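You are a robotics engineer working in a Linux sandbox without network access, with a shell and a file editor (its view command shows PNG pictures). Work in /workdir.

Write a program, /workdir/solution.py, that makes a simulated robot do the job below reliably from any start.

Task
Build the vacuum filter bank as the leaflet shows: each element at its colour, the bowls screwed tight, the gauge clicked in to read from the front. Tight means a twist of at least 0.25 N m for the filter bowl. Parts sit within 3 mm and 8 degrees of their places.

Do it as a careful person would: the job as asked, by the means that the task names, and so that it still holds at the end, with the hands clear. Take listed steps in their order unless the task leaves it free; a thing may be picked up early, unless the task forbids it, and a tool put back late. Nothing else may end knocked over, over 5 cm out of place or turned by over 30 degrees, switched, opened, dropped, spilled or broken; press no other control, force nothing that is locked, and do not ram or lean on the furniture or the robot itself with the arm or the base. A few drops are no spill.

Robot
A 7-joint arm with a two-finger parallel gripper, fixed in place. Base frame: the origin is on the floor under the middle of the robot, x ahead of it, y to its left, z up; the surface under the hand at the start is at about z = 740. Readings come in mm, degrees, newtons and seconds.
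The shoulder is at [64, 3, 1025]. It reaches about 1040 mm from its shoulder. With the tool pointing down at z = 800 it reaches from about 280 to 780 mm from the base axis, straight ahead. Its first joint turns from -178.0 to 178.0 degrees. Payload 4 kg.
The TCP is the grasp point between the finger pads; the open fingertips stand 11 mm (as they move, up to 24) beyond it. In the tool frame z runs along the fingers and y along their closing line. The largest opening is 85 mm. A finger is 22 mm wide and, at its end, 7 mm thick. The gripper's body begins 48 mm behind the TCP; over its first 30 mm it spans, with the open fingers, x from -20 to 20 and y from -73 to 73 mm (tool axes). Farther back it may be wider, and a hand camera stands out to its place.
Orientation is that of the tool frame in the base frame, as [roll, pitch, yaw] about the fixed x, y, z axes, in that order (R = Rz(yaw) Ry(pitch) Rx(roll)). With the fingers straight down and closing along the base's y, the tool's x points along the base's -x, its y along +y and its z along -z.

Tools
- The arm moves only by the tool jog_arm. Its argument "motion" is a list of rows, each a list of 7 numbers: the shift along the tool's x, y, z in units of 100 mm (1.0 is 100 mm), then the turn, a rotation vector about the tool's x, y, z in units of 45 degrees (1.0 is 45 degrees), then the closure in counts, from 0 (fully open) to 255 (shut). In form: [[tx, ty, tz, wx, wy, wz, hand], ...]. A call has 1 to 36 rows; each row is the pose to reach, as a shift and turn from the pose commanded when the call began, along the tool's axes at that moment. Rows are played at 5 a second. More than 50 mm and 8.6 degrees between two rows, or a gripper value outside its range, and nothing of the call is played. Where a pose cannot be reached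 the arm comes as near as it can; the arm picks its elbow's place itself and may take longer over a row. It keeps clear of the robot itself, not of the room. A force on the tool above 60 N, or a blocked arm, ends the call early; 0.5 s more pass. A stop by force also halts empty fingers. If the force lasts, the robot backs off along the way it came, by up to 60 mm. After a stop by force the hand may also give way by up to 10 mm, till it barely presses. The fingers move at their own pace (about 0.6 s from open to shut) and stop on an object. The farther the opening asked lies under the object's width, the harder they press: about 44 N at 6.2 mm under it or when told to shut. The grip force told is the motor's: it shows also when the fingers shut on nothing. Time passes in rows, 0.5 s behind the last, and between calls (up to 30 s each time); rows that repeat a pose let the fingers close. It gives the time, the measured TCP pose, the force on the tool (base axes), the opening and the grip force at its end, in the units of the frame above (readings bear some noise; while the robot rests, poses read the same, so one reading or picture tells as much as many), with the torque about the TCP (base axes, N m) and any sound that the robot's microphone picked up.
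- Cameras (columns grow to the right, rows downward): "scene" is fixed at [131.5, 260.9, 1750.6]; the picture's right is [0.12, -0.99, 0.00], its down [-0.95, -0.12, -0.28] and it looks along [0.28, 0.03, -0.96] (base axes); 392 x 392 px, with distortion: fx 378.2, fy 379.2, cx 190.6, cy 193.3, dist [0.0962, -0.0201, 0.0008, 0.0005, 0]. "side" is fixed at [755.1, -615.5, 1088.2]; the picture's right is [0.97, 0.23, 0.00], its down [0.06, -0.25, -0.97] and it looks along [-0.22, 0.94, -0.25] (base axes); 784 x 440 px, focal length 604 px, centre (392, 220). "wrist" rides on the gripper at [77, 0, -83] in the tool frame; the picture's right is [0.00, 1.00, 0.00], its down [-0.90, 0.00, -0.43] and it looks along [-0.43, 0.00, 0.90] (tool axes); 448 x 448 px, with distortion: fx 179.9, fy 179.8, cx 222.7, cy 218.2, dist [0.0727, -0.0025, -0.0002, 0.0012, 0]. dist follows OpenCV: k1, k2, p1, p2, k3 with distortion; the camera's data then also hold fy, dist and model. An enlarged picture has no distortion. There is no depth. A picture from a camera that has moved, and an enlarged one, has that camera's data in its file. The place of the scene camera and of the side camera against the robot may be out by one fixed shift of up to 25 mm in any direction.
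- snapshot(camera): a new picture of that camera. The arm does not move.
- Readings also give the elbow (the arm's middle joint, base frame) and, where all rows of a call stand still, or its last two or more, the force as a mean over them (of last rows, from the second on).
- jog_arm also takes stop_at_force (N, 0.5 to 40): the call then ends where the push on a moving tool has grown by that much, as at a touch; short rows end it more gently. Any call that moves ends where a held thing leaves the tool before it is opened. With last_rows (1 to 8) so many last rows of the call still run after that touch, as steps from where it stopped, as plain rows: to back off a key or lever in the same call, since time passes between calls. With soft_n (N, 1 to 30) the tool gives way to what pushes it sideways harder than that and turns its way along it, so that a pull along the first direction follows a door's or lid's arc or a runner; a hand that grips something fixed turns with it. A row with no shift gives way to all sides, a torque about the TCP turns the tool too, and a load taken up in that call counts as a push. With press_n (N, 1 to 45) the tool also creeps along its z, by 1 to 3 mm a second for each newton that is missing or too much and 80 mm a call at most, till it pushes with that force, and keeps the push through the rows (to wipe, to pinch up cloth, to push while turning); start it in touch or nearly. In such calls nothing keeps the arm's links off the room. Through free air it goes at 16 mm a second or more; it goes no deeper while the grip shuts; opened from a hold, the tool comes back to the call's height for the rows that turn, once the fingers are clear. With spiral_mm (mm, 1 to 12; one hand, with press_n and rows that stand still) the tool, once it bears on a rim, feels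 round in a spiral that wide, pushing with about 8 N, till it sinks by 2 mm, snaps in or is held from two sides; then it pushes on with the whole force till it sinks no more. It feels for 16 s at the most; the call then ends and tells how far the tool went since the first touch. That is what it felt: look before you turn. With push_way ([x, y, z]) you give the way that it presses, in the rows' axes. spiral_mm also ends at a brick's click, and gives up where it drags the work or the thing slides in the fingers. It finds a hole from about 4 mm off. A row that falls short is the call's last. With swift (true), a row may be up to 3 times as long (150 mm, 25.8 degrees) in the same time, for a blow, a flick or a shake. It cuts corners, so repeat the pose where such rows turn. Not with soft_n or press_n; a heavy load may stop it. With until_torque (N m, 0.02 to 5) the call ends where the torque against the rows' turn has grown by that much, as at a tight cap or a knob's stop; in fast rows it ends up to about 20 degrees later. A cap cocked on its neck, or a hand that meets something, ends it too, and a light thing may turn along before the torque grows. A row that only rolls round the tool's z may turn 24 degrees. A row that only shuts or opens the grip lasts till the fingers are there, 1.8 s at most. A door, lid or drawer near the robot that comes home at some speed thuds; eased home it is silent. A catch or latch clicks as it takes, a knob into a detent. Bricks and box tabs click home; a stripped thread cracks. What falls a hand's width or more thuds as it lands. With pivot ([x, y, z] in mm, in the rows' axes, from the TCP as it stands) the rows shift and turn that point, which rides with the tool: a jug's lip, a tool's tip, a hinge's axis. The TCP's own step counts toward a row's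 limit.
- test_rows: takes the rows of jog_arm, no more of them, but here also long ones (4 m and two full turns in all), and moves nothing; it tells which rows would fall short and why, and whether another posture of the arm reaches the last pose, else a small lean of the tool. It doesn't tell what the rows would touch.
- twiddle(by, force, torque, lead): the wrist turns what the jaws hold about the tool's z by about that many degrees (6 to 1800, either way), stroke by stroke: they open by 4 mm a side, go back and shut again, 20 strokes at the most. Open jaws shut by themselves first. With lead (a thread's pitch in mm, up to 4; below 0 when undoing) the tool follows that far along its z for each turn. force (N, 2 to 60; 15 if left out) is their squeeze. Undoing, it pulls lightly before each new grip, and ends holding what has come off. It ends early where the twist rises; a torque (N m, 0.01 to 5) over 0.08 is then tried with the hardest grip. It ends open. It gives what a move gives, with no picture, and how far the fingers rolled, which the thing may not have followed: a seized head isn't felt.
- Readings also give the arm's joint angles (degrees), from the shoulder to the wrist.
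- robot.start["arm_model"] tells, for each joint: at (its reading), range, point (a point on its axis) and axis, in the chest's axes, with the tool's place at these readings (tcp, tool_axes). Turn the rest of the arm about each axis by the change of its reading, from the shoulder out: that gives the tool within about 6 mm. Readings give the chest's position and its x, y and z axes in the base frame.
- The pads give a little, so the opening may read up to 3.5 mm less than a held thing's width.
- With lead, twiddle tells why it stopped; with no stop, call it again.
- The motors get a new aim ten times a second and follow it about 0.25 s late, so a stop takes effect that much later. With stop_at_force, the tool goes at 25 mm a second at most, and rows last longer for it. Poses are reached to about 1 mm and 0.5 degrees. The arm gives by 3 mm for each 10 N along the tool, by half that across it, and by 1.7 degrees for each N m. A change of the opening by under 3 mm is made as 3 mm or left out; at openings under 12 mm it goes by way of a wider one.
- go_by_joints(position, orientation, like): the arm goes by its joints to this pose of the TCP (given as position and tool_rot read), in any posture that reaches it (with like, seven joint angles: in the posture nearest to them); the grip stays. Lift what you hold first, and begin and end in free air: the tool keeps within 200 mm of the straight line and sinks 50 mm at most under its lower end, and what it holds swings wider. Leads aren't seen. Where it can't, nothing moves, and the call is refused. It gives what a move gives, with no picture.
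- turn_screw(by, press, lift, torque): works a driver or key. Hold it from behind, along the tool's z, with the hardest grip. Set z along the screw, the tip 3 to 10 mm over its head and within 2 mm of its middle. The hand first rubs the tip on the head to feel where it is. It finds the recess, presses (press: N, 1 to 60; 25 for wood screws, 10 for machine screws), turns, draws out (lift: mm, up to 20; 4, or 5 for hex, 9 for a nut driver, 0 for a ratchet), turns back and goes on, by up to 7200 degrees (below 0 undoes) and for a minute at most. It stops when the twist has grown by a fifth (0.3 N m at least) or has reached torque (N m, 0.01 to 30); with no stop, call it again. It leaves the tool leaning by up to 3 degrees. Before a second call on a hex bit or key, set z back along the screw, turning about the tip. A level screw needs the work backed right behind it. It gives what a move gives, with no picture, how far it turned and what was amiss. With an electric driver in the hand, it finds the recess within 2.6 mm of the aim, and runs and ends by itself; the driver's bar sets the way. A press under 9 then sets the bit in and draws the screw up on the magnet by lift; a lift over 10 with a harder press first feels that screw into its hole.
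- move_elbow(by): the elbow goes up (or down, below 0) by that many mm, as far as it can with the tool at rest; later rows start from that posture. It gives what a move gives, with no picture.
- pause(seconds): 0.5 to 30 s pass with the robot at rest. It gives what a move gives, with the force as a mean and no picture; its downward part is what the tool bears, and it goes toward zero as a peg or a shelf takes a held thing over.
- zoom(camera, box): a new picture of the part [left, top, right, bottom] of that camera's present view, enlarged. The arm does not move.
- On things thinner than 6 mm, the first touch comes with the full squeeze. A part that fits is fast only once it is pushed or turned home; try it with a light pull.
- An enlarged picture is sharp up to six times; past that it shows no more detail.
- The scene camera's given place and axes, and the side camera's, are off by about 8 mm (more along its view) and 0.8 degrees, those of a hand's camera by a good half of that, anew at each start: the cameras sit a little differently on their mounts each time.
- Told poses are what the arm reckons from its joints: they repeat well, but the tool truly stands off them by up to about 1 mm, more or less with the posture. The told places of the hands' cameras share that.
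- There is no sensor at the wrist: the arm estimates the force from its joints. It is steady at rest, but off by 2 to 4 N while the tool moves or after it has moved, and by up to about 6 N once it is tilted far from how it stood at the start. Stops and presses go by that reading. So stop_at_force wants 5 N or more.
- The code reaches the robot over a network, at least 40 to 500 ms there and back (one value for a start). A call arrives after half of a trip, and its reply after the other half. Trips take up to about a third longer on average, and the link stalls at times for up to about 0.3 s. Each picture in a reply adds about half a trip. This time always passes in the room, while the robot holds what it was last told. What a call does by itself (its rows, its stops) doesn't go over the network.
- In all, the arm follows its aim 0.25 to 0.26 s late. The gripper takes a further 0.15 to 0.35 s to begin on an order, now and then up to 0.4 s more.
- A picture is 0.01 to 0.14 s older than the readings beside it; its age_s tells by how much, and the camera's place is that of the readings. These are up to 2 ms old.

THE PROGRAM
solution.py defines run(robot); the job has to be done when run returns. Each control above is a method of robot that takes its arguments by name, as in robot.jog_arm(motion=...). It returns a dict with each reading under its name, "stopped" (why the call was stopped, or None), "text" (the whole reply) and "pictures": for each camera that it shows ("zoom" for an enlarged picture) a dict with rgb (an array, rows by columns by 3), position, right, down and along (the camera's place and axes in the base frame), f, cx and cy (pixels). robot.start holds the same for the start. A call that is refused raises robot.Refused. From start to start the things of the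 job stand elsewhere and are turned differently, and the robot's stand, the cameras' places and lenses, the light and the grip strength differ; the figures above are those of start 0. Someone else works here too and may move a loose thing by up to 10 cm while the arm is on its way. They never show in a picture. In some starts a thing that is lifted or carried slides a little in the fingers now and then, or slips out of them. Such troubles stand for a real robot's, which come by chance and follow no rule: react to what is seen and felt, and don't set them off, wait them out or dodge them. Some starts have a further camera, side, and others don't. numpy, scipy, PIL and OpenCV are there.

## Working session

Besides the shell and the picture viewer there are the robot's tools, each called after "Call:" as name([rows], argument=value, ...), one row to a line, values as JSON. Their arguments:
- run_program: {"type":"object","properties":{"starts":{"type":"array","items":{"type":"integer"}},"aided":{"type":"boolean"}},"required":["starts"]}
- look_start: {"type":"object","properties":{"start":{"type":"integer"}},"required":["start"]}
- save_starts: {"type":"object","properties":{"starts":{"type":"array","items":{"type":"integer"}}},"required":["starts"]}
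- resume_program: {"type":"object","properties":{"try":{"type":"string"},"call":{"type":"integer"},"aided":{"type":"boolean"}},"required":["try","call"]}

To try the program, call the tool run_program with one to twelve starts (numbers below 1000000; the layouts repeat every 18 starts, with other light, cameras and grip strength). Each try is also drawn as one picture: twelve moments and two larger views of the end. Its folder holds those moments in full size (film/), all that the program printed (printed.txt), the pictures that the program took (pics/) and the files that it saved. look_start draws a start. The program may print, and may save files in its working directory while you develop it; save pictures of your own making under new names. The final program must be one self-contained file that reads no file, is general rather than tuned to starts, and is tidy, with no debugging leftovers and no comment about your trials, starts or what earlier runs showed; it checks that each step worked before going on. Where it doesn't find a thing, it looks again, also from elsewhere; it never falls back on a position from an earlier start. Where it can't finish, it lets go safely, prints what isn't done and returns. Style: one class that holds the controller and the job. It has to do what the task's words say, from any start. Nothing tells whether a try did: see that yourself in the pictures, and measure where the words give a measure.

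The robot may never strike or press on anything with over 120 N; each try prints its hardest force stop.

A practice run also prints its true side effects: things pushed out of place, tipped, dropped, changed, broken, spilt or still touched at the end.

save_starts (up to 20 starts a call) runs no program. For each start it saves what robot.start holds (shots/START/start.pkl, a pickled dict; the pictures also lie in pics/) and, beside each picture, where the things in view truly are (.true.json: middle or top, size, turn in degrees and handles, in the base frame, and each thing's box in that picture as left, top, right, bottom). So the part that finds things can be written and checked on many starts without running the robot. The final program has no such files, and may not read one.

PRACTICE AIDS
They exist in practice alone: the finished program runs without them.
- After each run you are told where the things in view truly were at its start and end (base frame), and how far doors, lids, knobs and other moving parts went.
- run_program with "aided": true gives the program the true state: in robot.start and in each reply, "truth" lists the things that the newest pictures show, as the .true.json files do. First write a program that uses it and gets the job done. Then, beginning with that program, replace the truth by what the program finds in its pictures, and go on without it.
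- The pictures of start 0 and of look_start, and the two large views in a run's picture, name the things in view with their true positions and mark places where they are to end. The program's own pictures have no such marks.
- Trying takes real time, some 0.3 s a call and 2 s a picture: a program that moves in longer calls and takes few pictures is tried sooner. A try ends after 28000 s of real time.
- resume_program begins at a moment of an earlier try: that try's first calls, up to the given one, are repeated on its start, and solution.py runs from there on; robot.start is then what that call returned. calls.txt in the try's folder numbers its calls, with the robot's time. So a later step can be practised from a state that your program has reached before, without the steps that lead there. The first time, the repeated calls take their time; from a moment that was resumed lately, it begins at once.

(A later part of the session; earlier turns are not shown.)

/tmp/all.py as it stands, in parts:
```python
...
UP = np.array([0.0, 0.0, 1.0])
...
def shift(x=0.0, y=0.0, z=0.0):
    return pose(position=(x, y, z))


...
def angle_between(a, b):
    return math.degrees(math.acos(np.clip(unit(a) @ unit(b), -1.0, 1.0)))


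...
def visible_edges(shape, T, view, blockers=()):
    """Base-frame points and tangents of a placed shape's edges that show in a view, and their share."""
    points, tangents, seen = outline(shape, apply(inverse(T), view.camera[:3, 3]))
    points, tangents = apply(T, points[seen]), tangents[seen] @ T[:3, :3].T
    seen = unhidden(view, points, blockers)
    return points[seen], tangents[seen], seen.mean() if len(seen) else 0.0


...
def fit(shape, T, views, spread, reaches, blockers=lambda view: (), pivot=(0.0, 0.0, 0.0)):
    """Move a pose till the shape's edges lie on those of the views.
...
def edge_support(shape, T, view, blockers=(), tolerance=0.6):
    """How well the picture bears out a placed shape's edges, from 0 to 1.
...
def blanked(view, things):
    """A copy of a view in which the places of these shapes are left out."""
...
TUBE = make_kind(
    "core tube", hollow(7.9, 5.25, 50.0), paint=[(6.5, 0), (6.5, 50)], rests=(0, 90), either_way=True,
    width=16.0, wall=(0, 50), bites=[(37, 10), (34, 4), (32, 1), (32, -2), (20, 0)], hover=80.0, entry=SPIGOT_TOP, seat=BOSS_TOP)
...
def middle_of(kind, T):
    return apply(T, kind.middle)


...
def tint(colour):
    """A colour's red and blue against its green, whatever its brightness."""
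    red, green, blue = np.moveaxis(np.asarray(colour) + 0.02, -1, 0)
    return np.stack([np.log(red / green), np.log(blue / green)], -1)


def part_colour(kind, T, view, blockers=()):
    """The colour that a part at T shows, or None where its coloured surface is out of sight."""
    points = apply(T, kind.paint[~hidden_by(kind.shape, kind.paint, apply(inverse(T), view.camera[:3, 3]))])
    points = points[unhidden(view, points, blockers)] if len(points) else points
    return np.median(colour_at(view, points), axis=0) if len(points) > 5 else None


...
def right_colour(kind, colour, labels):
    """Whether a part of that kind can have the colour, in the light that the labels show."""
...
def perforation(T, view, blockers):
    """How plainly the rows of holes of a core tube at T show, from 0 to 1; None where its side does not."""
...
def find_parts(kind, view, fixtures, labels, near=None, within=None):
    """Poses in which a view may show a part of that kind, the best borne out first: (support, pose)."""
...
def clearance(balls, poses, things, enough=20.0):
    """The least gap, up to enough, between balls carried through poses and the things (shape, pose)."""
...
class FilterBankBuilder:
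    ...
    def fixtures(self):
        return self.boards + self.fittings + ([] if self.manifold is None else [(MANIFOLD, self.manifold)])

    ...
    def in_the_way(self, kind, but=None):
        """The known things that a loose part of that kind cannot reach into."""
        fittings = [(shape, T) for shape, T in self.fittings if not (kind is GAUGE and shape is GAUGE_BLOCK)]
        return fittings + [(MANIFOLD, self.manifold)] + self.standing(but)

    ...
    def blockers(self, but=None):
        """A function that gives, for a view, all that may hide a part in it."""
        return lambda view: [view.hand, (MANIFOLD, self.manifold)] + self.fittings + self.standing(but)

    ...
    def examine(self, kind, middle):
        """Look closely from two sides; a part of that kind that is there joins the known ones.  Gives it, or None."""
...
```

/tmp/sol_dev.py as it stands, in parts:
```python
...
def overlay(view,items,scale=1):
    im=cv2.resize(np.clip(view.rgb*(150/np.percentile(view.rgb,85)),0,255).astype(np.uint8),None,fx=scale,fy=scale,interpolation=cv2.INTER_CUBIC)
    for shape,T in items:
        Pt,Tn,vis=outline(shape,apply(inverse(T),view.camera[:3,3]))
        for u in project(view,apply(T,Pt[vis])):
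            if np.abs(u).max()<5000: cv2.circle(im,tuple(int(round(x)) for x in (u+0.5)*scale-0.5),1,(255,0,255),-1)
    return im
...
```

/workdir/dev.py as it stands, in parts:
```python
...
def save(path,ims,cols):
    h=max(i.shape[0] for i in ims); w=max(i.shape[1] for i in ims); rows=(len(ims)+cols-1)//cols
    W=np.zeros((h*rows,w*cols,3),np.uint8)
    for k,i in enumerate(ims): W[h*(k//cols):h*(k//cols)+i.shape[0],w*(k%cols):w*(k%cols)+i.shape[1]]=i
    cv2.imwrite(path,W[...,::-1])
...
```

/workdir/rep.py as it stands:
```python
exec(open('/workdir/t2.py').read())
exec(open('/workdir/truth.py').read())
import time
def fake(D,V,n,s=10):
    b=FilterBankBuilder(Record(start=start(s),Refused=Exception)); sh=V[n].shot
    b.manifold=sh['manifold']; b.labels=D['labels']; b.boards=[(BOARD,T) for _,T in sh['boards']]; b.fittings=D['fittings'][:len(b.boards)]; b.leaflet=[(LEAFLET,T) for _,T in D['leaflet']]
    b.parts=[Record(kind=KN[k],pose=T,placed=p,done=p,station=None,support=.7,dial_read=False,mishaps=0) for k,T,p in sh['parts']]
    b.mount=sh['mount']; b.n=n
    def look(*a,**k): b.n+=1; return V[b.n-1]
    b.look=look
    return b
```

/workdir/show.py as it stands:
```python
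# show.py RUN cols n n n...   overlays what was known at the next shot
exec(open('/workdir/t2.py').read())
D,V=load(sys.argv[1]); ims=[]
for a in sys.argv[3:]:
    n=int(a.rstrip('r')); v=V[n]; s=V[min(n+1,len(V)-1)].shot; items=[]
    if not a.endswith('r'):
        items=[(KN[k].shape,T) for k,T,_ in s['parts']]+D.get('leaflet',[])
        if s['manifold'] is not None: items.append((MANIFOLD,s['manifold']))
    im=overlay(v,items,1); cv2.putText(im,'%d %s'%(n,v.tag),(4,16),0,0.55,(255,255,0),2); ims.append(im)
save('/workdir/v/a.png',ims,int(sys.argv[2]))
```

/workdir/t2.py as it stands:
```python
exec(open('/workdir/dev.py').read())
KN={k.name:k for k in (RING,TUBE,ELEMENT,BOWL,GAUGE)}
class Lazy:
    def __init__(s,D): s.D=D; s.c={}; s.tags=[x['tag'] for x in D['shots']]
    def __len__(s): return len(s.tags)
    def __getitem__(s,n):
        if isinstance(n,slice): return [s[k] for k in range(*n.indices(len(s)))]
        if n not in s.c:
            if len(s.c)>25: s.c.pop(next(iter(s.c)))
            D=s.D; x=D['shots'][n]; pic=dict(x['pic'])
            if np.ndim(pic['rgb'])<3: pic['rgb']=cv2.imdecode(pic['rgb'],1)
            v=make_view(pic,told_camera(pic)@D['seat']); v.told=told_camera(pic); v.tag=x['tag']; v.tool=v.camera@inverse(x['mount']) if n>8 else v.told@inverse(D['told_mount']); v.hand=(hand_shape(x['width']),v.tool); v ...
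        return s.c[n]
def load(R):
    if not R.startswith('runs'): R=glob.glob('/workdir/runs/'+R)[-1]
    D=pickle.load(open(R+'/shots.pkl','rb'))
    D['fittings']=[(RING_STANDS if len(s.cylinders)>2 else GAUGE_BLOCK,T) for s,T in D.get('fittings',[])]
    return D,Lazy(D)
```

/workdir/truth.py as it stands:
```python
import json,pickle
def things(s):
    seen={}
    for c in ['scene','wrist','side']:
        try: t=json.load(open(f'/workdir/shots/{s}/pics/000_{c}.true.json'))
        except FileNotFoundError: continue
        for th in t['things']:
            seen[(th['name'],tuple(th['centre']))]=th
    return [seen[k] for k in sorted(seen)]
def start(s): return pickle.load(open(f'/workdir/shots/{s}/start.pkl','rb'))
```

View /workdir/v/a.png

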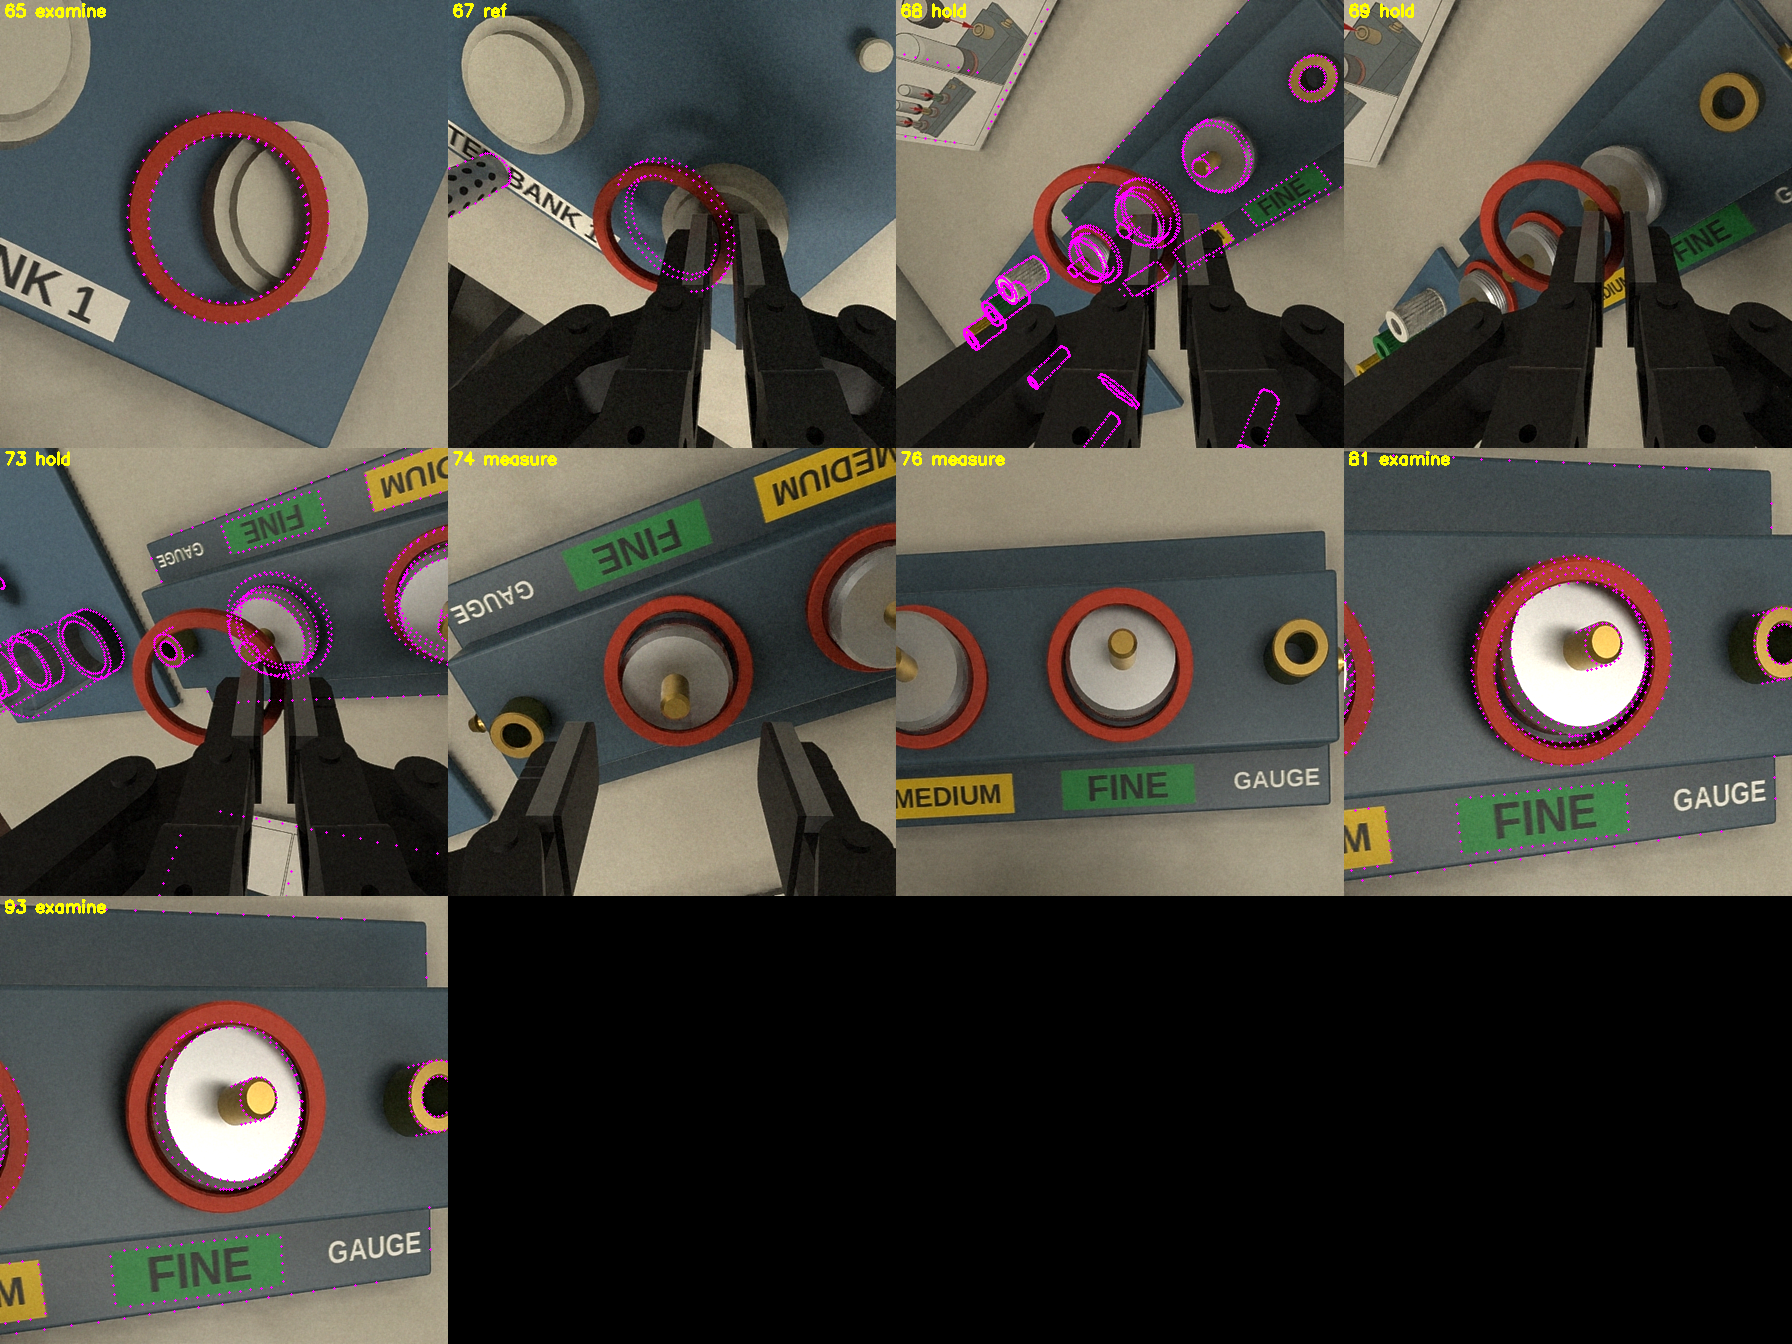

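```bash
cd /workdir && python3 show.py 045_start65 4 43r 44r 45r 46 53r 54r 58r 59r 2>&1 | tail -3; for s in 66 69; do echo == $s; grep -nE "TROUBLE|== install core|examine core|survey:" runs/045_start$s/log.txt | cut -c1-170 | head -40; done
```

```text
== 66
11:[ 142 c46 #20] examine core tube [225. 486. 770.] -> ([224.6, 486.2, 771.5], 'tilt', 0.1, 1.01, None, False, False)
12:[ 153 c50 #22] examine core tube [426. 498. 762.] -> ([425.9, 496.1, 765.0], 'tilt', 0.0, 0.99, None, False, False)
21:[ 250 c82 #38] examine core tube [289. 128. 748.] -> None
22:[ 265 c90 #42] examine core tube [415. 706. 762.] -> None
23:[ 310 c106 #50] examine core tube [413. 710. 765.] -> None
24:[ 310 c106 #50] survey: boards [(True, array([197., 509.])), (False, array([636.,  70.]))] lacking [0, 1, 0, 0, 0]
63:[ 442 c174 #66] == install core tube 0
75:[ 476 c191 #71] == install core tube 1
86:[ 510 c209 #76] == install core tube 2
88:[ 543 c223 #83] examine core tube [415. 706. 762.] -> None
90:[ 580 c237 #90] survey: boards [(True, array([197., 509.])), (False, array([636.,  70.]))] lacking [0, 1, 0, 0, 0]
102:[ 696 c277 #109] examine core tube [500. 225. 797.] -> None
103:[ 713 c285 #113] examine core tube [415. 706. 762.] -> None
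104:[ 717 c287 #114] examine core tube [435. 650. 748.] -> None
105:[ 723 c289 #115] examine core tube [505. 242. 797.] -> None
106:[ 727 c291 #116] examine core tube [ 83. 463. 773.] -> None
107:[ 755 c301 #121] examine core tube [295. 348. 755.] -> None
108:[ 768 c307 #124] survey: boards [(True, array([196., 509.])), (False, array([636.,  70.]))] lacking [0, 1, 0, 0, 0]
109:[ 768 c307 #124] !! TROUBLE in install : no core tube is to be seen 
111:[ 768 c307 #124] == install core tube 2
113:[ 802 c321 #131] examine core tube [415. 706. 762.] -> None
114:[ 840 c335 #138] survey: boards [(True, array([196., 509.])), (False, array([636.,  70.]))] lacking [0, 1, 0, 0, 0]
125:[ 966 c375 #158] examine core tube [501. 225. 797.] -> None
126:[ 982 c383 #162] examine core tube [415. 706. 762.] -> None
127:[ 990 c385 #163] examine core tube [505. 242. 797.] -> None
128:[ 994 c387 #164] examine core tube [ 83. 463. 773.] -> None
129:[1032 c401 #171] survey: boards [(True, array([196., 509.])), (False, array([636.,  70.]))] lacking [0, 1, 0, 0, 0]
130:[1032 c401 #171] !! TROUBLE in install : no core tube is to be seen 
132:[1032 c401 #171] == install core tube 2
134:[1070 c415 #178] examine core tube [415. 706. 762.] -> None
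135:[1117 c431 #186] examine core tube [414. 719. 765.] -> None
136:[1117 c431 #186] survey: boards [(True, array([196., 509.])), (False, array([636.,  70.]))] lacking [0, 1, 0, 0, 0]
148:[1232 c469 #205] examine core tube [ 52. 360. 765.] -> None
150:[1243 c473 #206] examine core tube [501. 225. 797.] -> None
151:[1258 c481 #210] examine core tube [415. 706. 762.] -> None
152:[1266 c483 #211] examine core tube [505. 242. 797.] -> None
153:[1305 c497 #218] survey: boards [(True, array([196., 509.])), (False, array([636.,  70.]))] lacking [0, 1, 0, 0, 0]
154:[1305 c497 #218] !! TROUBLE in install : no core tube is to be seen 
156:[1305 c497 #218] == install core tube 2
158:[1343 c511 #225] examine core tube [415. 706. 762.] -> None
== 69
10:[ 158 c44 #20] examine core tube [175. 680. 772.] -> ([175.3, 679.1, 773.0], 'tilt', 0.0, 1.0, None, False, False)
11:[ 168 c48 #22] examine core tube [202. 523. 771.] -> ([201.6, 522.9, 773.0], 'tilt', 0.0, 1.01, None, False, False)
12:[ 180 c52 #24] examine core tube [320. 273. 763.] -> ([319.8, 273.3, 765.0], 'tilt', 0.0, 0.91, None, False, False)
20:[ 259 c80 #38] survey: boards [(True, array([162., 543.])), (False, array([601., 104.]))] lacking [0, 0, 0, 0, 0]
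53:[ 390 c145 #53] == install core tube 0
59:[ 410 c153 #55] !! TROUBLE in install : the core tube has left the hand 
61:[ 410 c153 #55] == install core tube 0
63:[ 416 c157 #57] examine core tube [257. 558. 771.] -> None
64:[ 432 c165 #61] examine core tube [258. 559. 771.] -> None
65:[ 439 c167 #62] examine core tube [469. 274. 797.] -> None
66:[ 454 c175 #66] examine core tube [257. 557. 773.] -> None
67:[ 460 c177 #67] examine core tube [474. 290. 797.] -> None
68:[ 473 c183 #70] examine core tube [756. 340. 748.] -> None
69:[ 478 c187 #72] examine core tube [732. 340. 748.] -> None
70:[ 512 c197 #77] survey: boards [(True, array([162., 543.])), (False, array([601., 104.]))] lacking [0, 1, 0, 0, 0]
82:[ 551 c214 #82] == install core tube 1
93:[ 585 c231 #87] == install core tube 2
95:[ 604 c239 #91] examine core tube [258. 559. 771.] -> None
96:[ 610 c241 #92] examine core tube [252. 160. 765.] -> None
97:[ 624 c249 #96] examine core tube [257. 558. 772.] -> None
98:[ 639 c255 #99] examine core tube [756. 340. 748.] -> None
99:[ 643 c257 #100] examine core tube [713.  50. 756.] -> None
100:[ 672 c267 #105] survey: boards [(True, array([162., 543.])), (False, array([601., 104.]))] lacking [0, 1, 0, 0, 0]
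102:[ 694 c275 #109] examine core tube [258. 559. 770.] -> None
112:[ 794 c309 #126] examine core tube [253. 160. 765.] -> None
113:[ 800 c311 #127] examine core tube [469. 275. 797.] -> None
114:[ 815 c319 #131] examine core tube [257. 558. 772.] -> None
115:[ 822 c321 #132] examine core tube [474. 291. 797.] -> None
116:[ 833 c327 #135] examine core tube [713.  50. 756.] -> None
117:[ 837 c329 #136] examine core tube [756. 340. 748.] -> None
118:[ 867 c339 #141] survey: boards [(True, array([162., 542.])), (False, array([600., 104.]))] lacking [0, 1, 0, 0, 0]
119:[ 867 c339 #141] !! TROUBLE in install : no core tube is to be seen 
121:[ 867 c339 #141] == install core tube 2
123:[ 889 c347 #145] examine core tube [258. 558. 771.] -> None
125:[ 895 c349 #146] examine core tube [253. 160. 765.] -> None
126:[ 910 c357 #150] examine core tube [257. 558. 772.] -> None
127:[ 913 c359 #151] examine core tube [280. 554. 773.] -> None
128:[ 927 c365 #154] examine core tube [756. 340. 748.] -> None
129:[ 930 c367 #155] examine core tube [712.  50. 756.] -> None
130:[ 958 c377 #160] survey: boards [(True, array([162., 542.])), (False, array([600., 104.]))] lacking [0, 1, 0, 0, 0]
```

View /workdir/v/a.png

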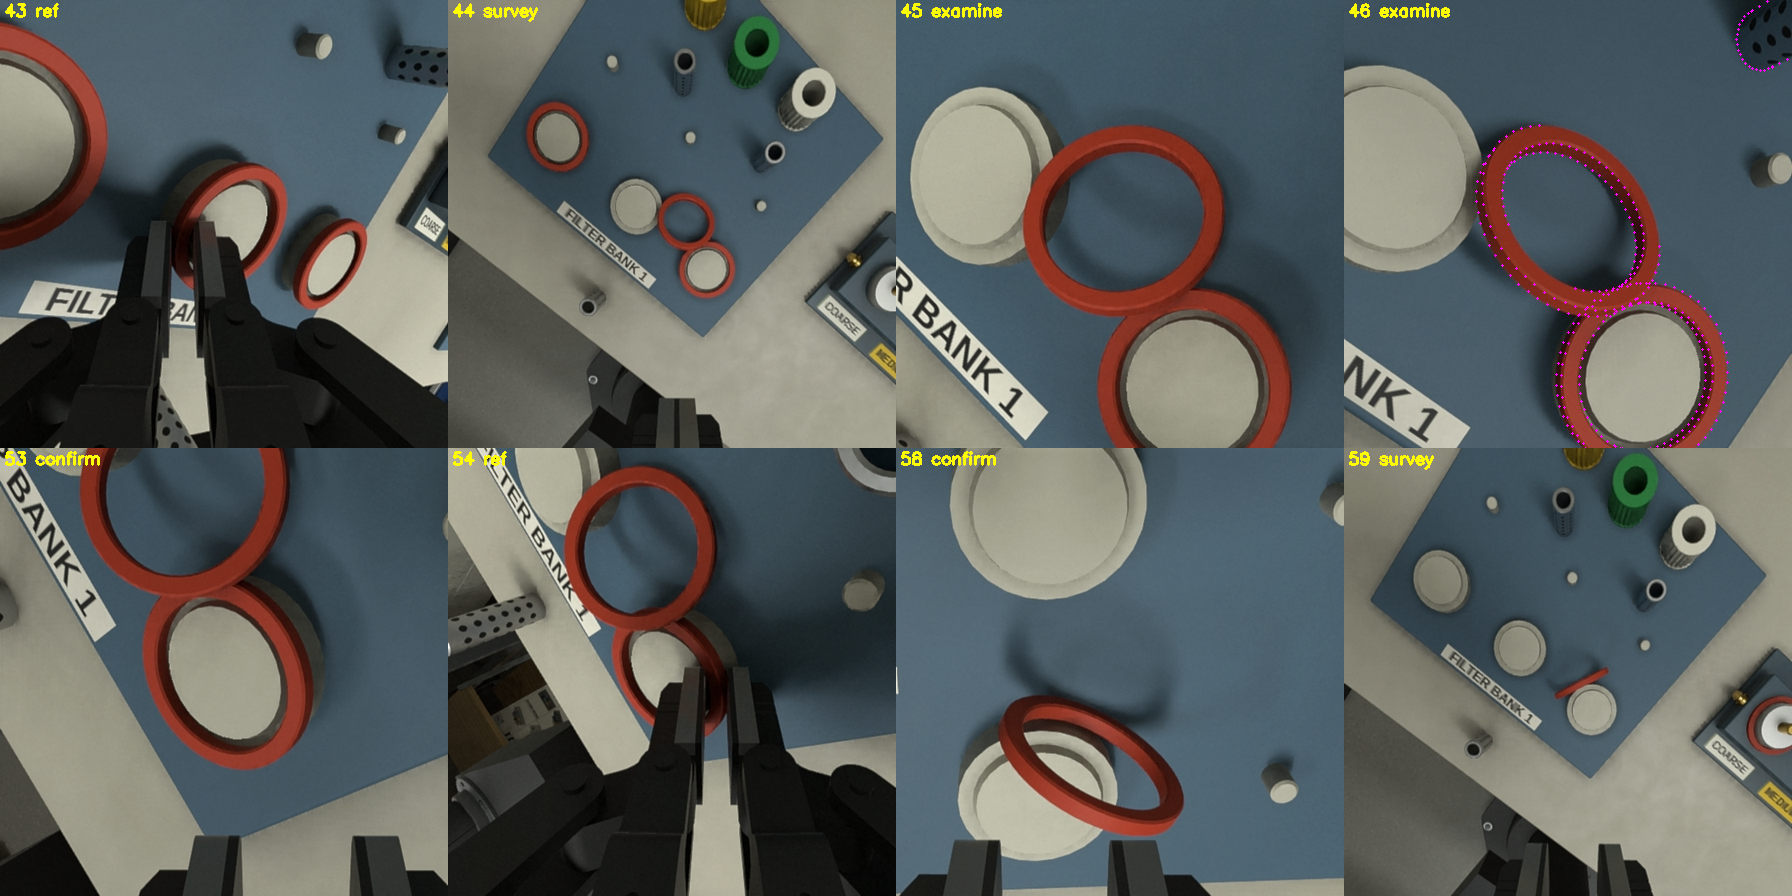

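```bash
cd /workdir && python3 show.py 045_start66 4 41r 42r 49r 50r && cp v/a.png v/b.png && python3 show.py 045_start69 4 56r 57r 60r 61r && python3 -c "
import cv2,numpy as np
cv2.imwrite('/workdir/v/a.png',np.vstack([cv2.imread('/workdir/v/b.png'),cv2.imread('/workdir/v/a.png')]))"; cat evx.py; cat src/30_edges.py
```

```text
# replay of two-view examines: plain and nudged support
exec(open('/workdir/rep.py').read())
import re
def nudged(kind,T,views,blockers,s=1.0):
    return np.mean([part_support(kind,fit(kind.shape,T,[v],(s,s,.01,.01,.01,.01),(1.5,1,.7,.5),blockers),v,blockers(v)) for v in views])
orig=settle
for R in sys.argv[1:]:
    D,V=load(R); prev=-9
    for l in open('/workdir/runs/%s/log.txt'%R):
        m=re.match(r'\[ *\d+ c\d+ #(\d+)\] examine (.*?) \[(.*?)\] -> (.*)',l)
        if not m: continue
        n=int(m[1]); two=V.tags[n-1]=='examine' and n-1!=prev; prev=n
        if not two: continue
        kind=KN[m[2]]; mid=np.array([float(x) for x in m[3].split()]); found=m[4]!='None'
        if found and kind is not BOWL and float(re.search(r"tilt', [\d.]+, ([\d.]+)",l)[1])>0.66: continue
        b=fake(D,V,n-1); rec=[]
        def settle(kind,T,views,blockers):
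            P,s=orig(kind,T,views,blockers); rec.append((s,nudged(kind,P,views,blockers),clearance(kind.balls,[P],b.boards+b.in_the_way(kind))>-3)); return P,s
        b.examine(kind,mid)
        ok=[r for r in rec if r[2]] or [(0,0,0)]
        print(R,n,kind.name,found,'%.2f %.2f'%(max(r[0] for r in ok),max(r[1] for r in ok)),flush=True)


# ---------------------------------------------------------------- shapes and their edges

def circle_points(x, y, radius, z, count):
    a = np.linspace(0, 2 * np.pi, count, endpoint=False) + 0.03
    return np.stack([x + radius * np.cos(a), y + radius * np.sin(a), np.full_like(a, z)], 1)


def rectangle(x0, x1, y0, y1, z):
    corners = [(x0, y0, z), (x1, y0, z), (x1, y1, z), (x0, y1, z)]
    return list(zip(corners, corners[1:] + corners[:1]))


def make_shape(cylinders=(), circles=(), boxes=(), lines=(), glass=(), dome=None, bore=0.0):
    """A rigid shape, by what shows in pictures.

    cylinders and glass (which hides nothing): (x, y, radius, bottom, top), upright.
    circles: (x, y, radius, z).  boxes: (low corner, high corner).  lines: (from, to).
    dome: a rounded shoulder round the z axis (radius, z and size of the rounding).
    bore: the radius of a hole along the z axis that can be seen through.
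    """
    points, tangents = [np.zeros((0, 3))], [np.zeros((0, 3))]
    for x, y, r, z in circles:
        points.append(circle_points(x, y, r, z, 24 if r < 7.3 else 36 if r < 14 else 56))
        tangents.append(np.cross(UP, points[-1] - (x, y, z)) / r)
    for start, end in lines:
        start, end = np.array(start, float), np.array(end, float)
        length = np.linalg.norm(end - start)
        f = np.linspace(0.08, 0.92, 6 if length < 32 else 14 if length < 130 else 30)[:, None]
        points.append(start + f * (end - start))
        tangents.append(np.tile(unit(end - start), (len(f), 1)))
    cylinders, glass = (np.array(c, float).reshape(-1, 5) for c in (cylinders, glass))
    boxes = np.array(boxes, float).reshape(-1, 2, 3)
    corners = np.concatenate([boxes.reshape(-1, 3)] + [[(x - r, y - r, bottom), (x + r, y + r, top)]
                                                       for x, y, r, bottom, top in (*cylinders, *glass)])
    return Record(points=np.concatenate(points), tangents=np.concatenate(tangents), cylinders=cylinders, glass=glass,
                  boxes=boxes, dome=dome, bore=bore, bounds=np.array([corners.min(0), corners.max(0)]))


def hidden_by(shape, points, eye, grow=-0.3):
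    """Which points have the shape between them and the eye (all in the shape's frame)."""
    ray = eye - points
    ray = np.where(np.abs(ray) < 1e-9, 1e-9, ray)
    hidden = np.zeros(len(points), bool)
    for x, y, r, bottom, top in shape.cylinders:
        a, b = (bottom - grow - points[:, 2]) / ray[:, 2], (top + grow - points[:, 2]) / ray[:, 2]
        enter, leave = np.maximum(np.minimum(a, b), 0.0), np.minimum(np.maximum(a, b), 1.0)
        flat = points[:, :2] - (x, y)
        nearest = -(flat * ray[:, :2]).sum(1) / (ray[:, :2] ** 2).sum(1)
        passed = np.stack([np.minimum(np.maximum(nearest, enter), leave), enter, leave])
        radii = np.linalg.norm(flat + passed[..., None] * ray[:, :2], axis=2)
        hidden |= (enter < leave) & (radii[0] < r + grow) & (radii.max(0) > shape.bore - grow)
    for low, high in shape.boxes:
        a, b = (low - grow - points) / ray, (high + grow - points) / ray
        hidden |= np.maximum(np.minimum(a, b).max(1), 0.0) < np.minimum(np.maximum(a, b).min(1), 1.0)
    return hidden


def outline(shape, eye):
    """The shape's edge points and tangents, with its silhouettes, and which of them the eye sees."""
    points, tangents = [shape.points], [shape.tangents]
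    for x, y, r, bottom, top in np.concatenate([shape.cylinders, shape.glass]):
        if top - bottom < 8.5:
            continue
        to_eye = eye[:2] - (x, y)
        distance = np.linalg.norm(to_eye)
        z = np.linspace(bottom + 1.5, top - 1.5, 5 if top - bottom < 25 else 14)
        for side in (-1, 1):
            a = math.atan2(to_eye[1], to_eye[0]) + side * math.acos(min(1.0, r / max(distance, 1e-6)))
            reach = r if distance > r + 0.1 * abs(eye[2]) else 0.0
            points.append(np.stack([np.full_like(z, x + reach * math.cos(a)),
                                    np.full_like(z, y + reach * math.sin(a)), z], 1))
            tangents.append(np.tile(UP if reach else 0 * UP, (len(z), 1)))
    if shape.dome:
        r, z, size = shape.dome
        out = circle_points(0, 0, 1, 0, 56)
        to_eye = eye - (r + size / 2) * out - (z + size / 2) * UP
        slope = np.arctan(-(to_eye * out).sum(1) / np.where(to_eye[:, 2] == 0, 1e-9, to_eye[:, 2]))[:, None]
        points.append((r + size * np.cos(slope)) * out + (z + size * np.sin(slope)) * UP)
        tangents.append(np.cross(UP, out) * (slope > 0))
    points, tangents = np.concatenate(points), np.concatenate(tangents)
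    return points, tangents, tangents.any(1) & ~hidden_by(shape, points, eye)


def unhidden(view, points, blockers):
    """Which base-frame points lie in the picture with none of the blockers (shape, pose) before them."""
    pixels = project(view, points)
    seen = inside(view, pixels) & (sample(view.open, pixels) > 0.5)
    for shape, T in blockers:
        back = inverse(T)
        seen[seen] = ~hidden_by(shape, apply(back, points[seen]), apply(back, view.camera[:3, 3]), grow=0.3)
    return seen


def visible_edges(shape, T, view, blockers=()):
    """Base-frame points and tangents of a placed shape's edges that show in a view, and their share."""
    points, tangents, seen = outline(shape, apply(inverse(T), view.camera[:3, 3]))
    points, tangents = apply(T, points[seen]), tangents[seen] @ T[:3, :3].T
    seen = unhidden(view, points, blockers)
    return points[seen], tangents[seen], seen.mean() if len(seen) else 0.0


def pixels_per_mm(view, points):
    return view.focal[0] / np.linalg.norm(points - view.camera[:3, 3], axis=-1)


def edge_normals(view, points, tangents):
    """Pixels of base-frame edge points and the edges' normals in the picture."""
    pixels = project(view, points)
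    along = unit(project(view, points + 0.2 * tangents) - pixels)
    return pixels, np.stack([-along[:, 1], along[:, 0]], 1)


def nearest_edges(view, pixels, normals, reach):
    """Search along each normal, up to reach pixels, for an edge that runs the same way.

    Gives the offsets of the edges found and a weight for each, from 0 to 1.
    """
    steps = np.arange(-math.ceil(reach) - 1, math.ceil(reach) + 1.1, 0.5)
    along = np.stack([normals[:, 1], -normals[:, 0]], 1)
    grid = (pixels[:, None, None] + steps[None, :, None, None] * normals[:, None, None]
            + np.array([-1.5, 0.0, 1.5])[None, None, :, None] * along[:, None, None])
    gx, gy = sample(view.gx, grid).mean(2), sample(view.gy, grid).mean(2)
    across = np.linalg.norm(gx * normals[:, None, :1] + gy * normals[:, None, 1:], axis=2)
    askew = np.linalg.norm(gx * along[:, None, :1] + gy * along[:, None, 1:], axis=2)
    left, mid, right = across[:, :-2], across[:, 1:-1], across[:, 2:]
    quality = mid ** 2 / (mid ** 2 + 8 * askew[:, 1:-1] ** 2 + view.faint ** 2)
    merit = np.where((mid >= left) & (mid > right), quality * mid ** 0.3, 0.0)
    merit *= np.exp(-0.5 * (steps[1:-1] / (0.7 * reach)) ** 2)
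    at = np.arange(len(pixels)), merit.argmax(1)
    bend = np.minimum(left[at] - 2 * mid[at] + right[at], -1e-6)
    offsets = steps[1:-1][at[1]] + 0.25 * np.clip((left[at] - right[at]) / bend, -1, 1)
    return offsets, np.where(merit[at] > 0, quality[at], 0.0)


def match_edges(shape, T, view, blockers, reach):
    """Pair a placed shape's edge points with edges of the picture up to reach mm away."""
    points, tangents, share = visible_edges(shape, T, view, blockers)
    if len(points) < 4:
        return None
    pixels, normals = edge_normals(view, points, tangents)
    scale = pixels_per_mm(view, points)
    offsets, weights = nearest_edges(view, pixels, normals, float(np.clip(reach * scale.mean(), 2.0, 40.0)))
    return Record(view=view, points=points, normals=normals, found=pixels + offsets[:, None] * normals,
                  offsets=offsets, weights=weights, scale=scale, share=share)


def misfit(match, points, camera=None):
    """Distances (mm) of points from the picture's edges that they were paired with."""
    return ((project(match.view, points, camera) - match.found) * match.normals).sum(1) / match.scale


def robust_step(residuals, weights, spread, offset, width):
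    """One robust Gauss-Newton step for residuals(step), with a prior of that spread on offset + step."""
    r = residuals(np.zeros(len(spread)))
    J = np.stack([(residuals(step) - r) / 0.01 for step in 0.01 * np.eye(len(spread))], 1)
    prior, step = 1.0 / np.square(spread), np.zeros(len(spread))
    for soft in (2.0 * width, width, width):
        w = weights / (1 + ((r + J @ step) / soft) ** 2) / max(0.6, width) ** 2
        step = -np.linalg.solve(J.T @ (J * w[:, None]) + np.diag(prior), J.T @ (w * r) + prior * offset)
    return step


def fit(shape, T, views, spread, reaches, blockers=lambda view: (), pivot=(0.0, 0.0, 0.0)):
    """Move a pose till the shape's edges lie on those of the views.

    spread: how far it may be off, as x, y, z (mm) and turns about these axes (degrees) through pivot.
    """
    middle = apply(T, pivot)

    def mover(v):
        return shift(*(middle + v[:3])) @ turn(*v[3:]) @ shift(*-middle)

    state = np.zeros(6)
    for reach in reaches:
        matches = [match_edges(shape, mover(state) @ T, view, blockers(view), reach) for view in views]
        matches = [match for match in matches if match]
        if not matches:
            break
        undo = inverse(mover(state))

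        def residuals(step):
            change = mover(state + step) @ undo
            return np.concatenate([misfit(match, apply(change, match.points)) for match in matches])

        width = max(0.3 * reach, 0.4 / matches[0].scale.mean())
        state = state + robust_step(residuals, np.concatenate([m.weights for m in matches]), spread, state, width)
    return mover(state) @ T


def edge_support(shape, T, view, blockers=(), tolerance=0.6):
    """How well the picture bears out a placed shape's edges, from 0 to 1.

    Edges of every direction have to be there, and a good share of the shape has to be in view.
    """
    match = match_edges(shape, T, view, blockers, 1.5 * tolerance)
    if match is None:
        return 0.0
    borne = match.weights * np.exp(-0.5 * (match.offsets / np.maximum(tolerance * match.scale, 1.1)) ** 2)
    by_direction = np.linalg.solve(match.normals.T @ match.normals + np.eye(2), (match.normals.T * borne) @ match.normals)
    return float((borne.mean() + np.linalg.eigvals(by_direction).real.min()) / 2 * min(1.0, match.share / 0.6))


def blanked(view, things):
    """A copy of a view in which the places of these shapes are left out."""
    free = view.open.copy()
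    for shape, T in things:
        pieces = [np.array(list(itertools.product(*box.T))) for box in shape.boxes]
        pieces += [np.concatenate([circle_points(x, y, r, z, 16) for z in (bottom, top)])
                   for x, y, r, bottom, top in (*shape.cylinders, *shape.glass)]
        for points in (apply(T, piece) for piece in pieces):
            hull = cv2.convexHull(np.clip(project(view, points), -4000, 4000).round().astype(np.int32))
            cv2.fillConvexPoly(free, hull, 0.0)
            cv2.polylines(free, [hull], True, 0.0, int(min(3 + 2 * pixels_per_mm(view, points[0]), 15)))
    return Record(**{**vars(view), "open": free})


def direction_map(view, blur):
    """Per pixel, the direction of the edge there as a unit vector of the doubled angle; nil where flat."""
    xx, yy, xy = ((a * b).sum(2) for a, b in ((view.gx, view.gx), (view.gy, view.gy), (view.gx, view.gy)))
    field = np.dstack([xx - yy, 2 * xy]) * (view.open / (xx + yy + (1.5 * view.faint) ** 2))[..., None]
    field = cv2.GaussianBlur(field, (0, 0), blur)
    return np.pad((field[..., 0] + 1j * field[..., 1]).astype(np.complex64), 1)


def search(shape, attitudes, places, view, field, count, apart):
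    """Try the shape in each attitude (a pose) at each place; gives the best poses that are apart."""
    if not len(places):
        return []
    eye, axes = view.camera[:3, 3], view.camera[:3, :3]
    cell = 0.22 * np.linalg.norm(places.mean(0) - eye)
    cells = np.unique(np.floor((places[:, :2] - places[:, :2].min(0)) / cell), axis=0, return_inverse=True)[1].ravel()
    scores = np.zeros((len(attitudes), len(places)), np.float32)
    for members in (np.flatnonzero(cells == k) for k in range(cells.max() + 1)):
        middle = places[members].mean(0)
        moves = ((places[members] - middle) @ axes).astype(np.float32)[:, None]
        for k, attitude in enumerate(attitudes):
            T = shift(*middle) @ attitude
            points, tangents, seen = outline(shape, apply(inverse(T), eye))
            chosen = np.flatnonzero(seen)[::1 + seen.sum() // 100]
            points = apply(T, points[chosen])
            normals = edge_normals(view, points, tangents[chosen] @ T[:3, :3].T)[1]
            v = ((points - eye) @ axes).astype(np.float32) + moves
            depth = np.maximum(v[..., 2], 1.0)
            column, row = (np.clip(v[..., i] / depth * float(view.focal[i]) + float(view.centre[i] + 1.5),
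                                   0, int(view.size[i]) + 1).astype(np.int32) for i in (0, 1))
            wanted = ((normals[:, 0] - 1j * normals[:, 1]) ** 2).astype(np.complex64)
            main = (wanted * wanted.sum().conjugate()).real > 0
            halves = np.stack([wanted * half / max(half.sum(), 8) for half in (main, ~main)], 1).astype(np.complex64)
            borne = (field.take(row * field.shape[1] + column) @ halves).real
            scores[k, members] = borne.mean(1) + borne.min(1)
    found, turns = [], np.array([a[:3, :3] for a in attitudes])
    for _ in range(count):
        k, at = np.unravel_index(scores.argmax(), scores.shape)
        if scores[k, at] <= 0:
            break
        found.append((float(scores[k, at]), shift(*places[at]) @ attitudes[k]))
        alike = np.einsum("nij,ij->n", turns, turns[k]) > 1 + 2 * math.cos(math.radians(35))
        scores[np.ix_(alike, np.linalg.norm(places - places[at], axis=1) < apart)] = 0
    return found
```

View /workdir/v/a.png

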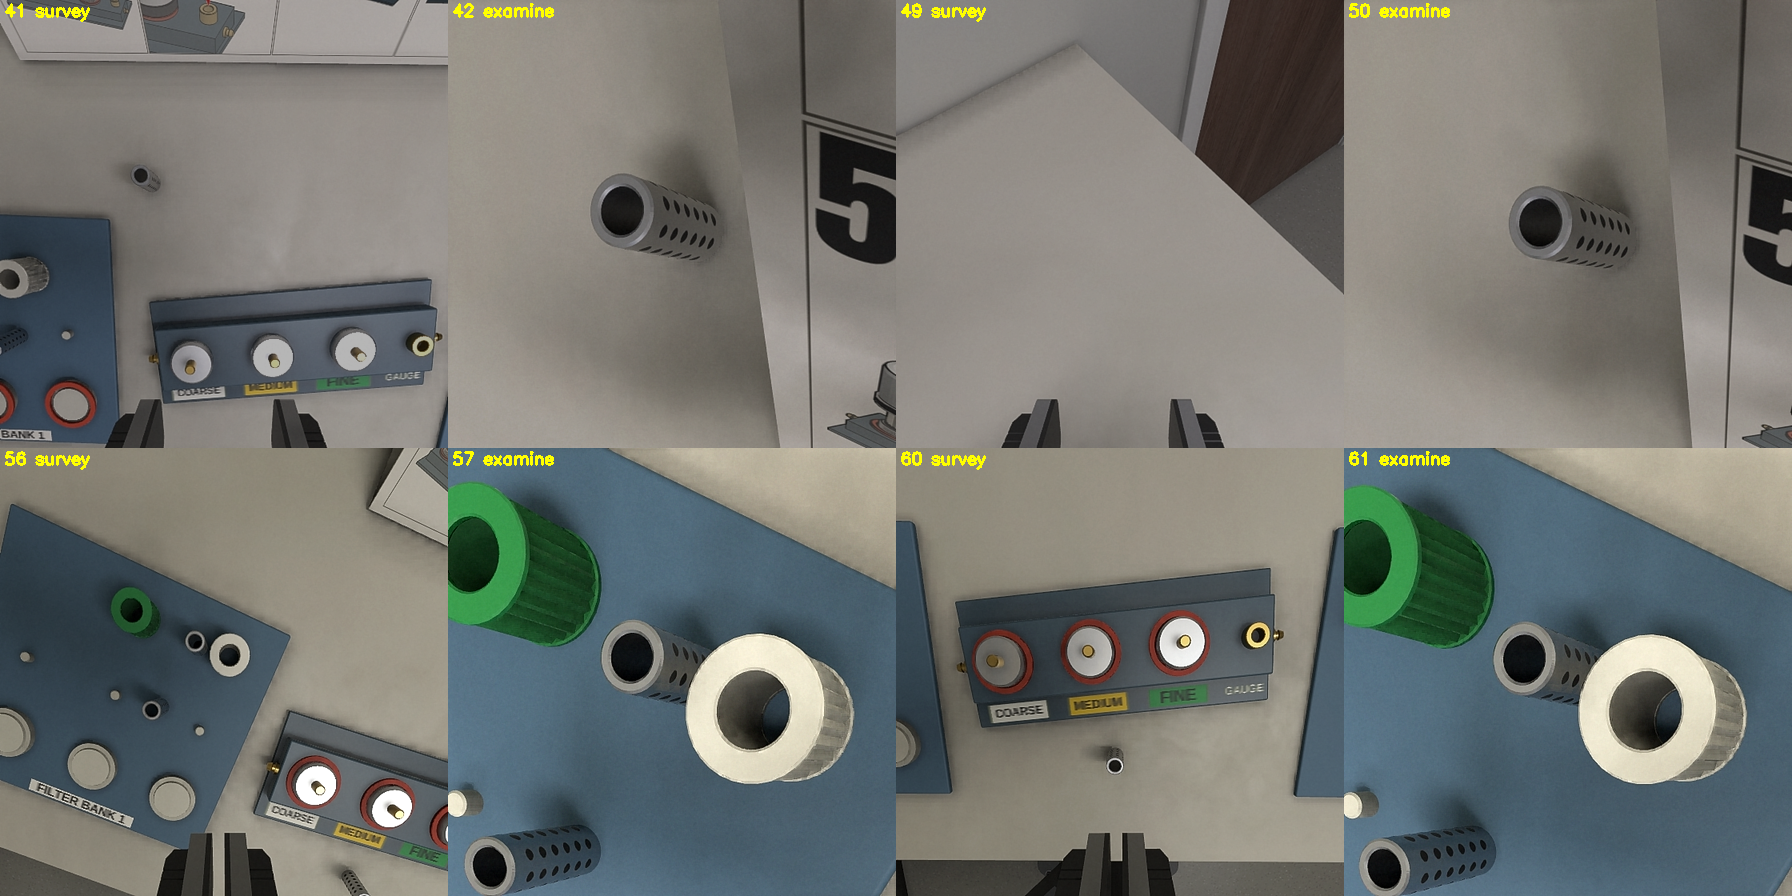

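```bash
cd /workdir && cat > /tmp/ex.py <<'EOF'
exec(open('/workdir/rep.py').read())
orig=settle
def trial(R,n,kind,mid):
    global settle
    D,V=load(R); b=fake(D,V,n-1); 
    def settle(kind,T,views,blockers):
        P,s=orig(kind,T,views,blockers)
        print('  ',middle_of(kind,T).round(1),'->',middle_of(kind,P).round(1),'tilt %.1f'%angle_between(P[:3,2],UP),'s %.2f'%s,'clear %.1f'%clearance(kind.balls,[P],b.boards+b.in_the_way(kind)),[None if c is None else (c.round(), tint(c/b.labels[b.labels.min(1).argmax()]).round(2), right_colour(kind,c,b.labels)) for c in [part_colour(kind,P,v,blockers(v)) for v in views]])
        return P,s
    print(R,n); p=b.examine(kind,np.array(mid,float)); print(p and p.support)
trial('045_start66',42,TUBE,(415,706,762))
trial('045_start66',50,TUBE,(413,710,765))
trial('045_start69',57,TUBE,(257,558,771))
trial('045_start69',61,TUBE,(257,558,771))
EOF
python3 /tmp/ex.py
```

```text
045_start66 42
None
045_start66 50
None
045_start69 57
   [256.8 558.4 771.5] -> [257.1 558.1 773. ] tilt 0.0 s 0.94 clear 0.0 [(array([133., 133., 130.], dtype=float32), array([-0.01,  0.07], dtype=float32), True), (array([91., 90., 85.], dtype=float32), array([-0.  ,  0.03], dtype=float32), True)]
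   [279.1 539.3 766.2] -> [279.4 539.1 767.9] tilt 0.0 s 0.45 clear -9.3 [(array([24., 29., 28.], dtype=float32), array([-0.16,  0.06], dtype=float32), True), (array([40., 39., 38.], dtype=float32), array([0.02, 0.07], dtype=float32), True)]
   [250.2 571.1 760.5] -> [251. 571. 765.] tilt 0.0 s 0.14 clear -0.0 [(array([42., 54., 61.], dtype=float32), array([-0.25,  0.21], dtype=float32), True), (array([47., 63., 71.], dtype=float32), array([-0.29,  0.2 ], dtype=float32), True)]
   [236.8 565.1 799.1] -> [237.2 563.9 783. ] tilt 0.0 s 0.15 clear 10.0 [(array([49., 63., 71.], dtype=float32), array([-0.25,  0.21], dtype=float32), True), (array([49., 66., 76.], dtype=float32), array([-0.29,  0.22], dtype=float32), True)]
   [278.6 574.5 770.8] -> [278.6 574.6 773. ] tilt 0.0 s 0.12 clear 0.0 [(array([59., 74., 84.], dtype=float32), array([-0.24,  0.21], dtype=float32), True), (array([48., 63., 73.], dtype=float32), array([-0.27,  0.22], dtype=float32), True)]
0.9446049852043261
045_start69 61
None
```

```bash
cd /workdir && cat > /tmp/ex.py <<'EOF'
exec(open('/workdir/rep.py').read())
ims=[]
def trial(R,n,kind,mid,true):
    D,V=load(R); b=fake(D,V,n); v=V[n]
    alike=[(kind.shape,p.pose) for p in b.parts if p.kind is kind]
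    bl=blanked(v,b.leaflet+alike)
    S=find_parts(kind,bl,b.fixtures(),b.labels,np.array(mid,float),30.0)
    print(R,n,'faint',v.faint)
    for s,T in S[:4]: print('  %.2f'%s,middle_of(kind,T).round(1),round(angle_between(T[:3,2],UP)))
    T=fit(kind.shape,shift(*true),[v],(2,2,2,.01,.01,.01),(2,1.5,1,.7,.6),lambda v:[v.hand])
    print(' true',middle_of(kind,T).round(1),edge_support(kind.shape,T,bl,[v.hand],.6),perforation(T,bl,[v.hand]),visible_edges(kind.shape,T,bl,[v.hand])[2],edge_support(kind.shape,T,v,b.blockers()(v),.6),perforation(T,v,b.blockers()(v)))
    im=overlay(v,[(kind.shape,T)],1); im[bl.open<.5]//=2; ims.append(im)
    im=overlay(v,[(kind.shape,T) for s,T in S[:2]],1); ims.append(im)
trial('045_start66',42,TUBE,(415,706,762),(413,706,740))
trial('045_start69',57,TUBE,(257,558,771),(257,558,748))
save('/workdir/v/a.png',ims,4)
EOF
python3 /tmp/ex.py
```

```text
045_start66 42 faint 0.07720607966184617
 true [414.2 706.2 765.3] 0.0 None 0.0 0.8001649493516095 0.9685949087142944
045_start69 57 faint 0.09107632115483284
  0.21 [256.8 558.4 771.7] 0
  0.13 [283.  536.8 779.5] 0
  0.07 [258.1 555.3 756. ] 90
  0.07 [252.9 561.5 755.9] 90
 true [257.1 558.1 772.5] 0.6825440007241959 0.0 1.0 0.8654380062999498 0.9124965667724609
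```

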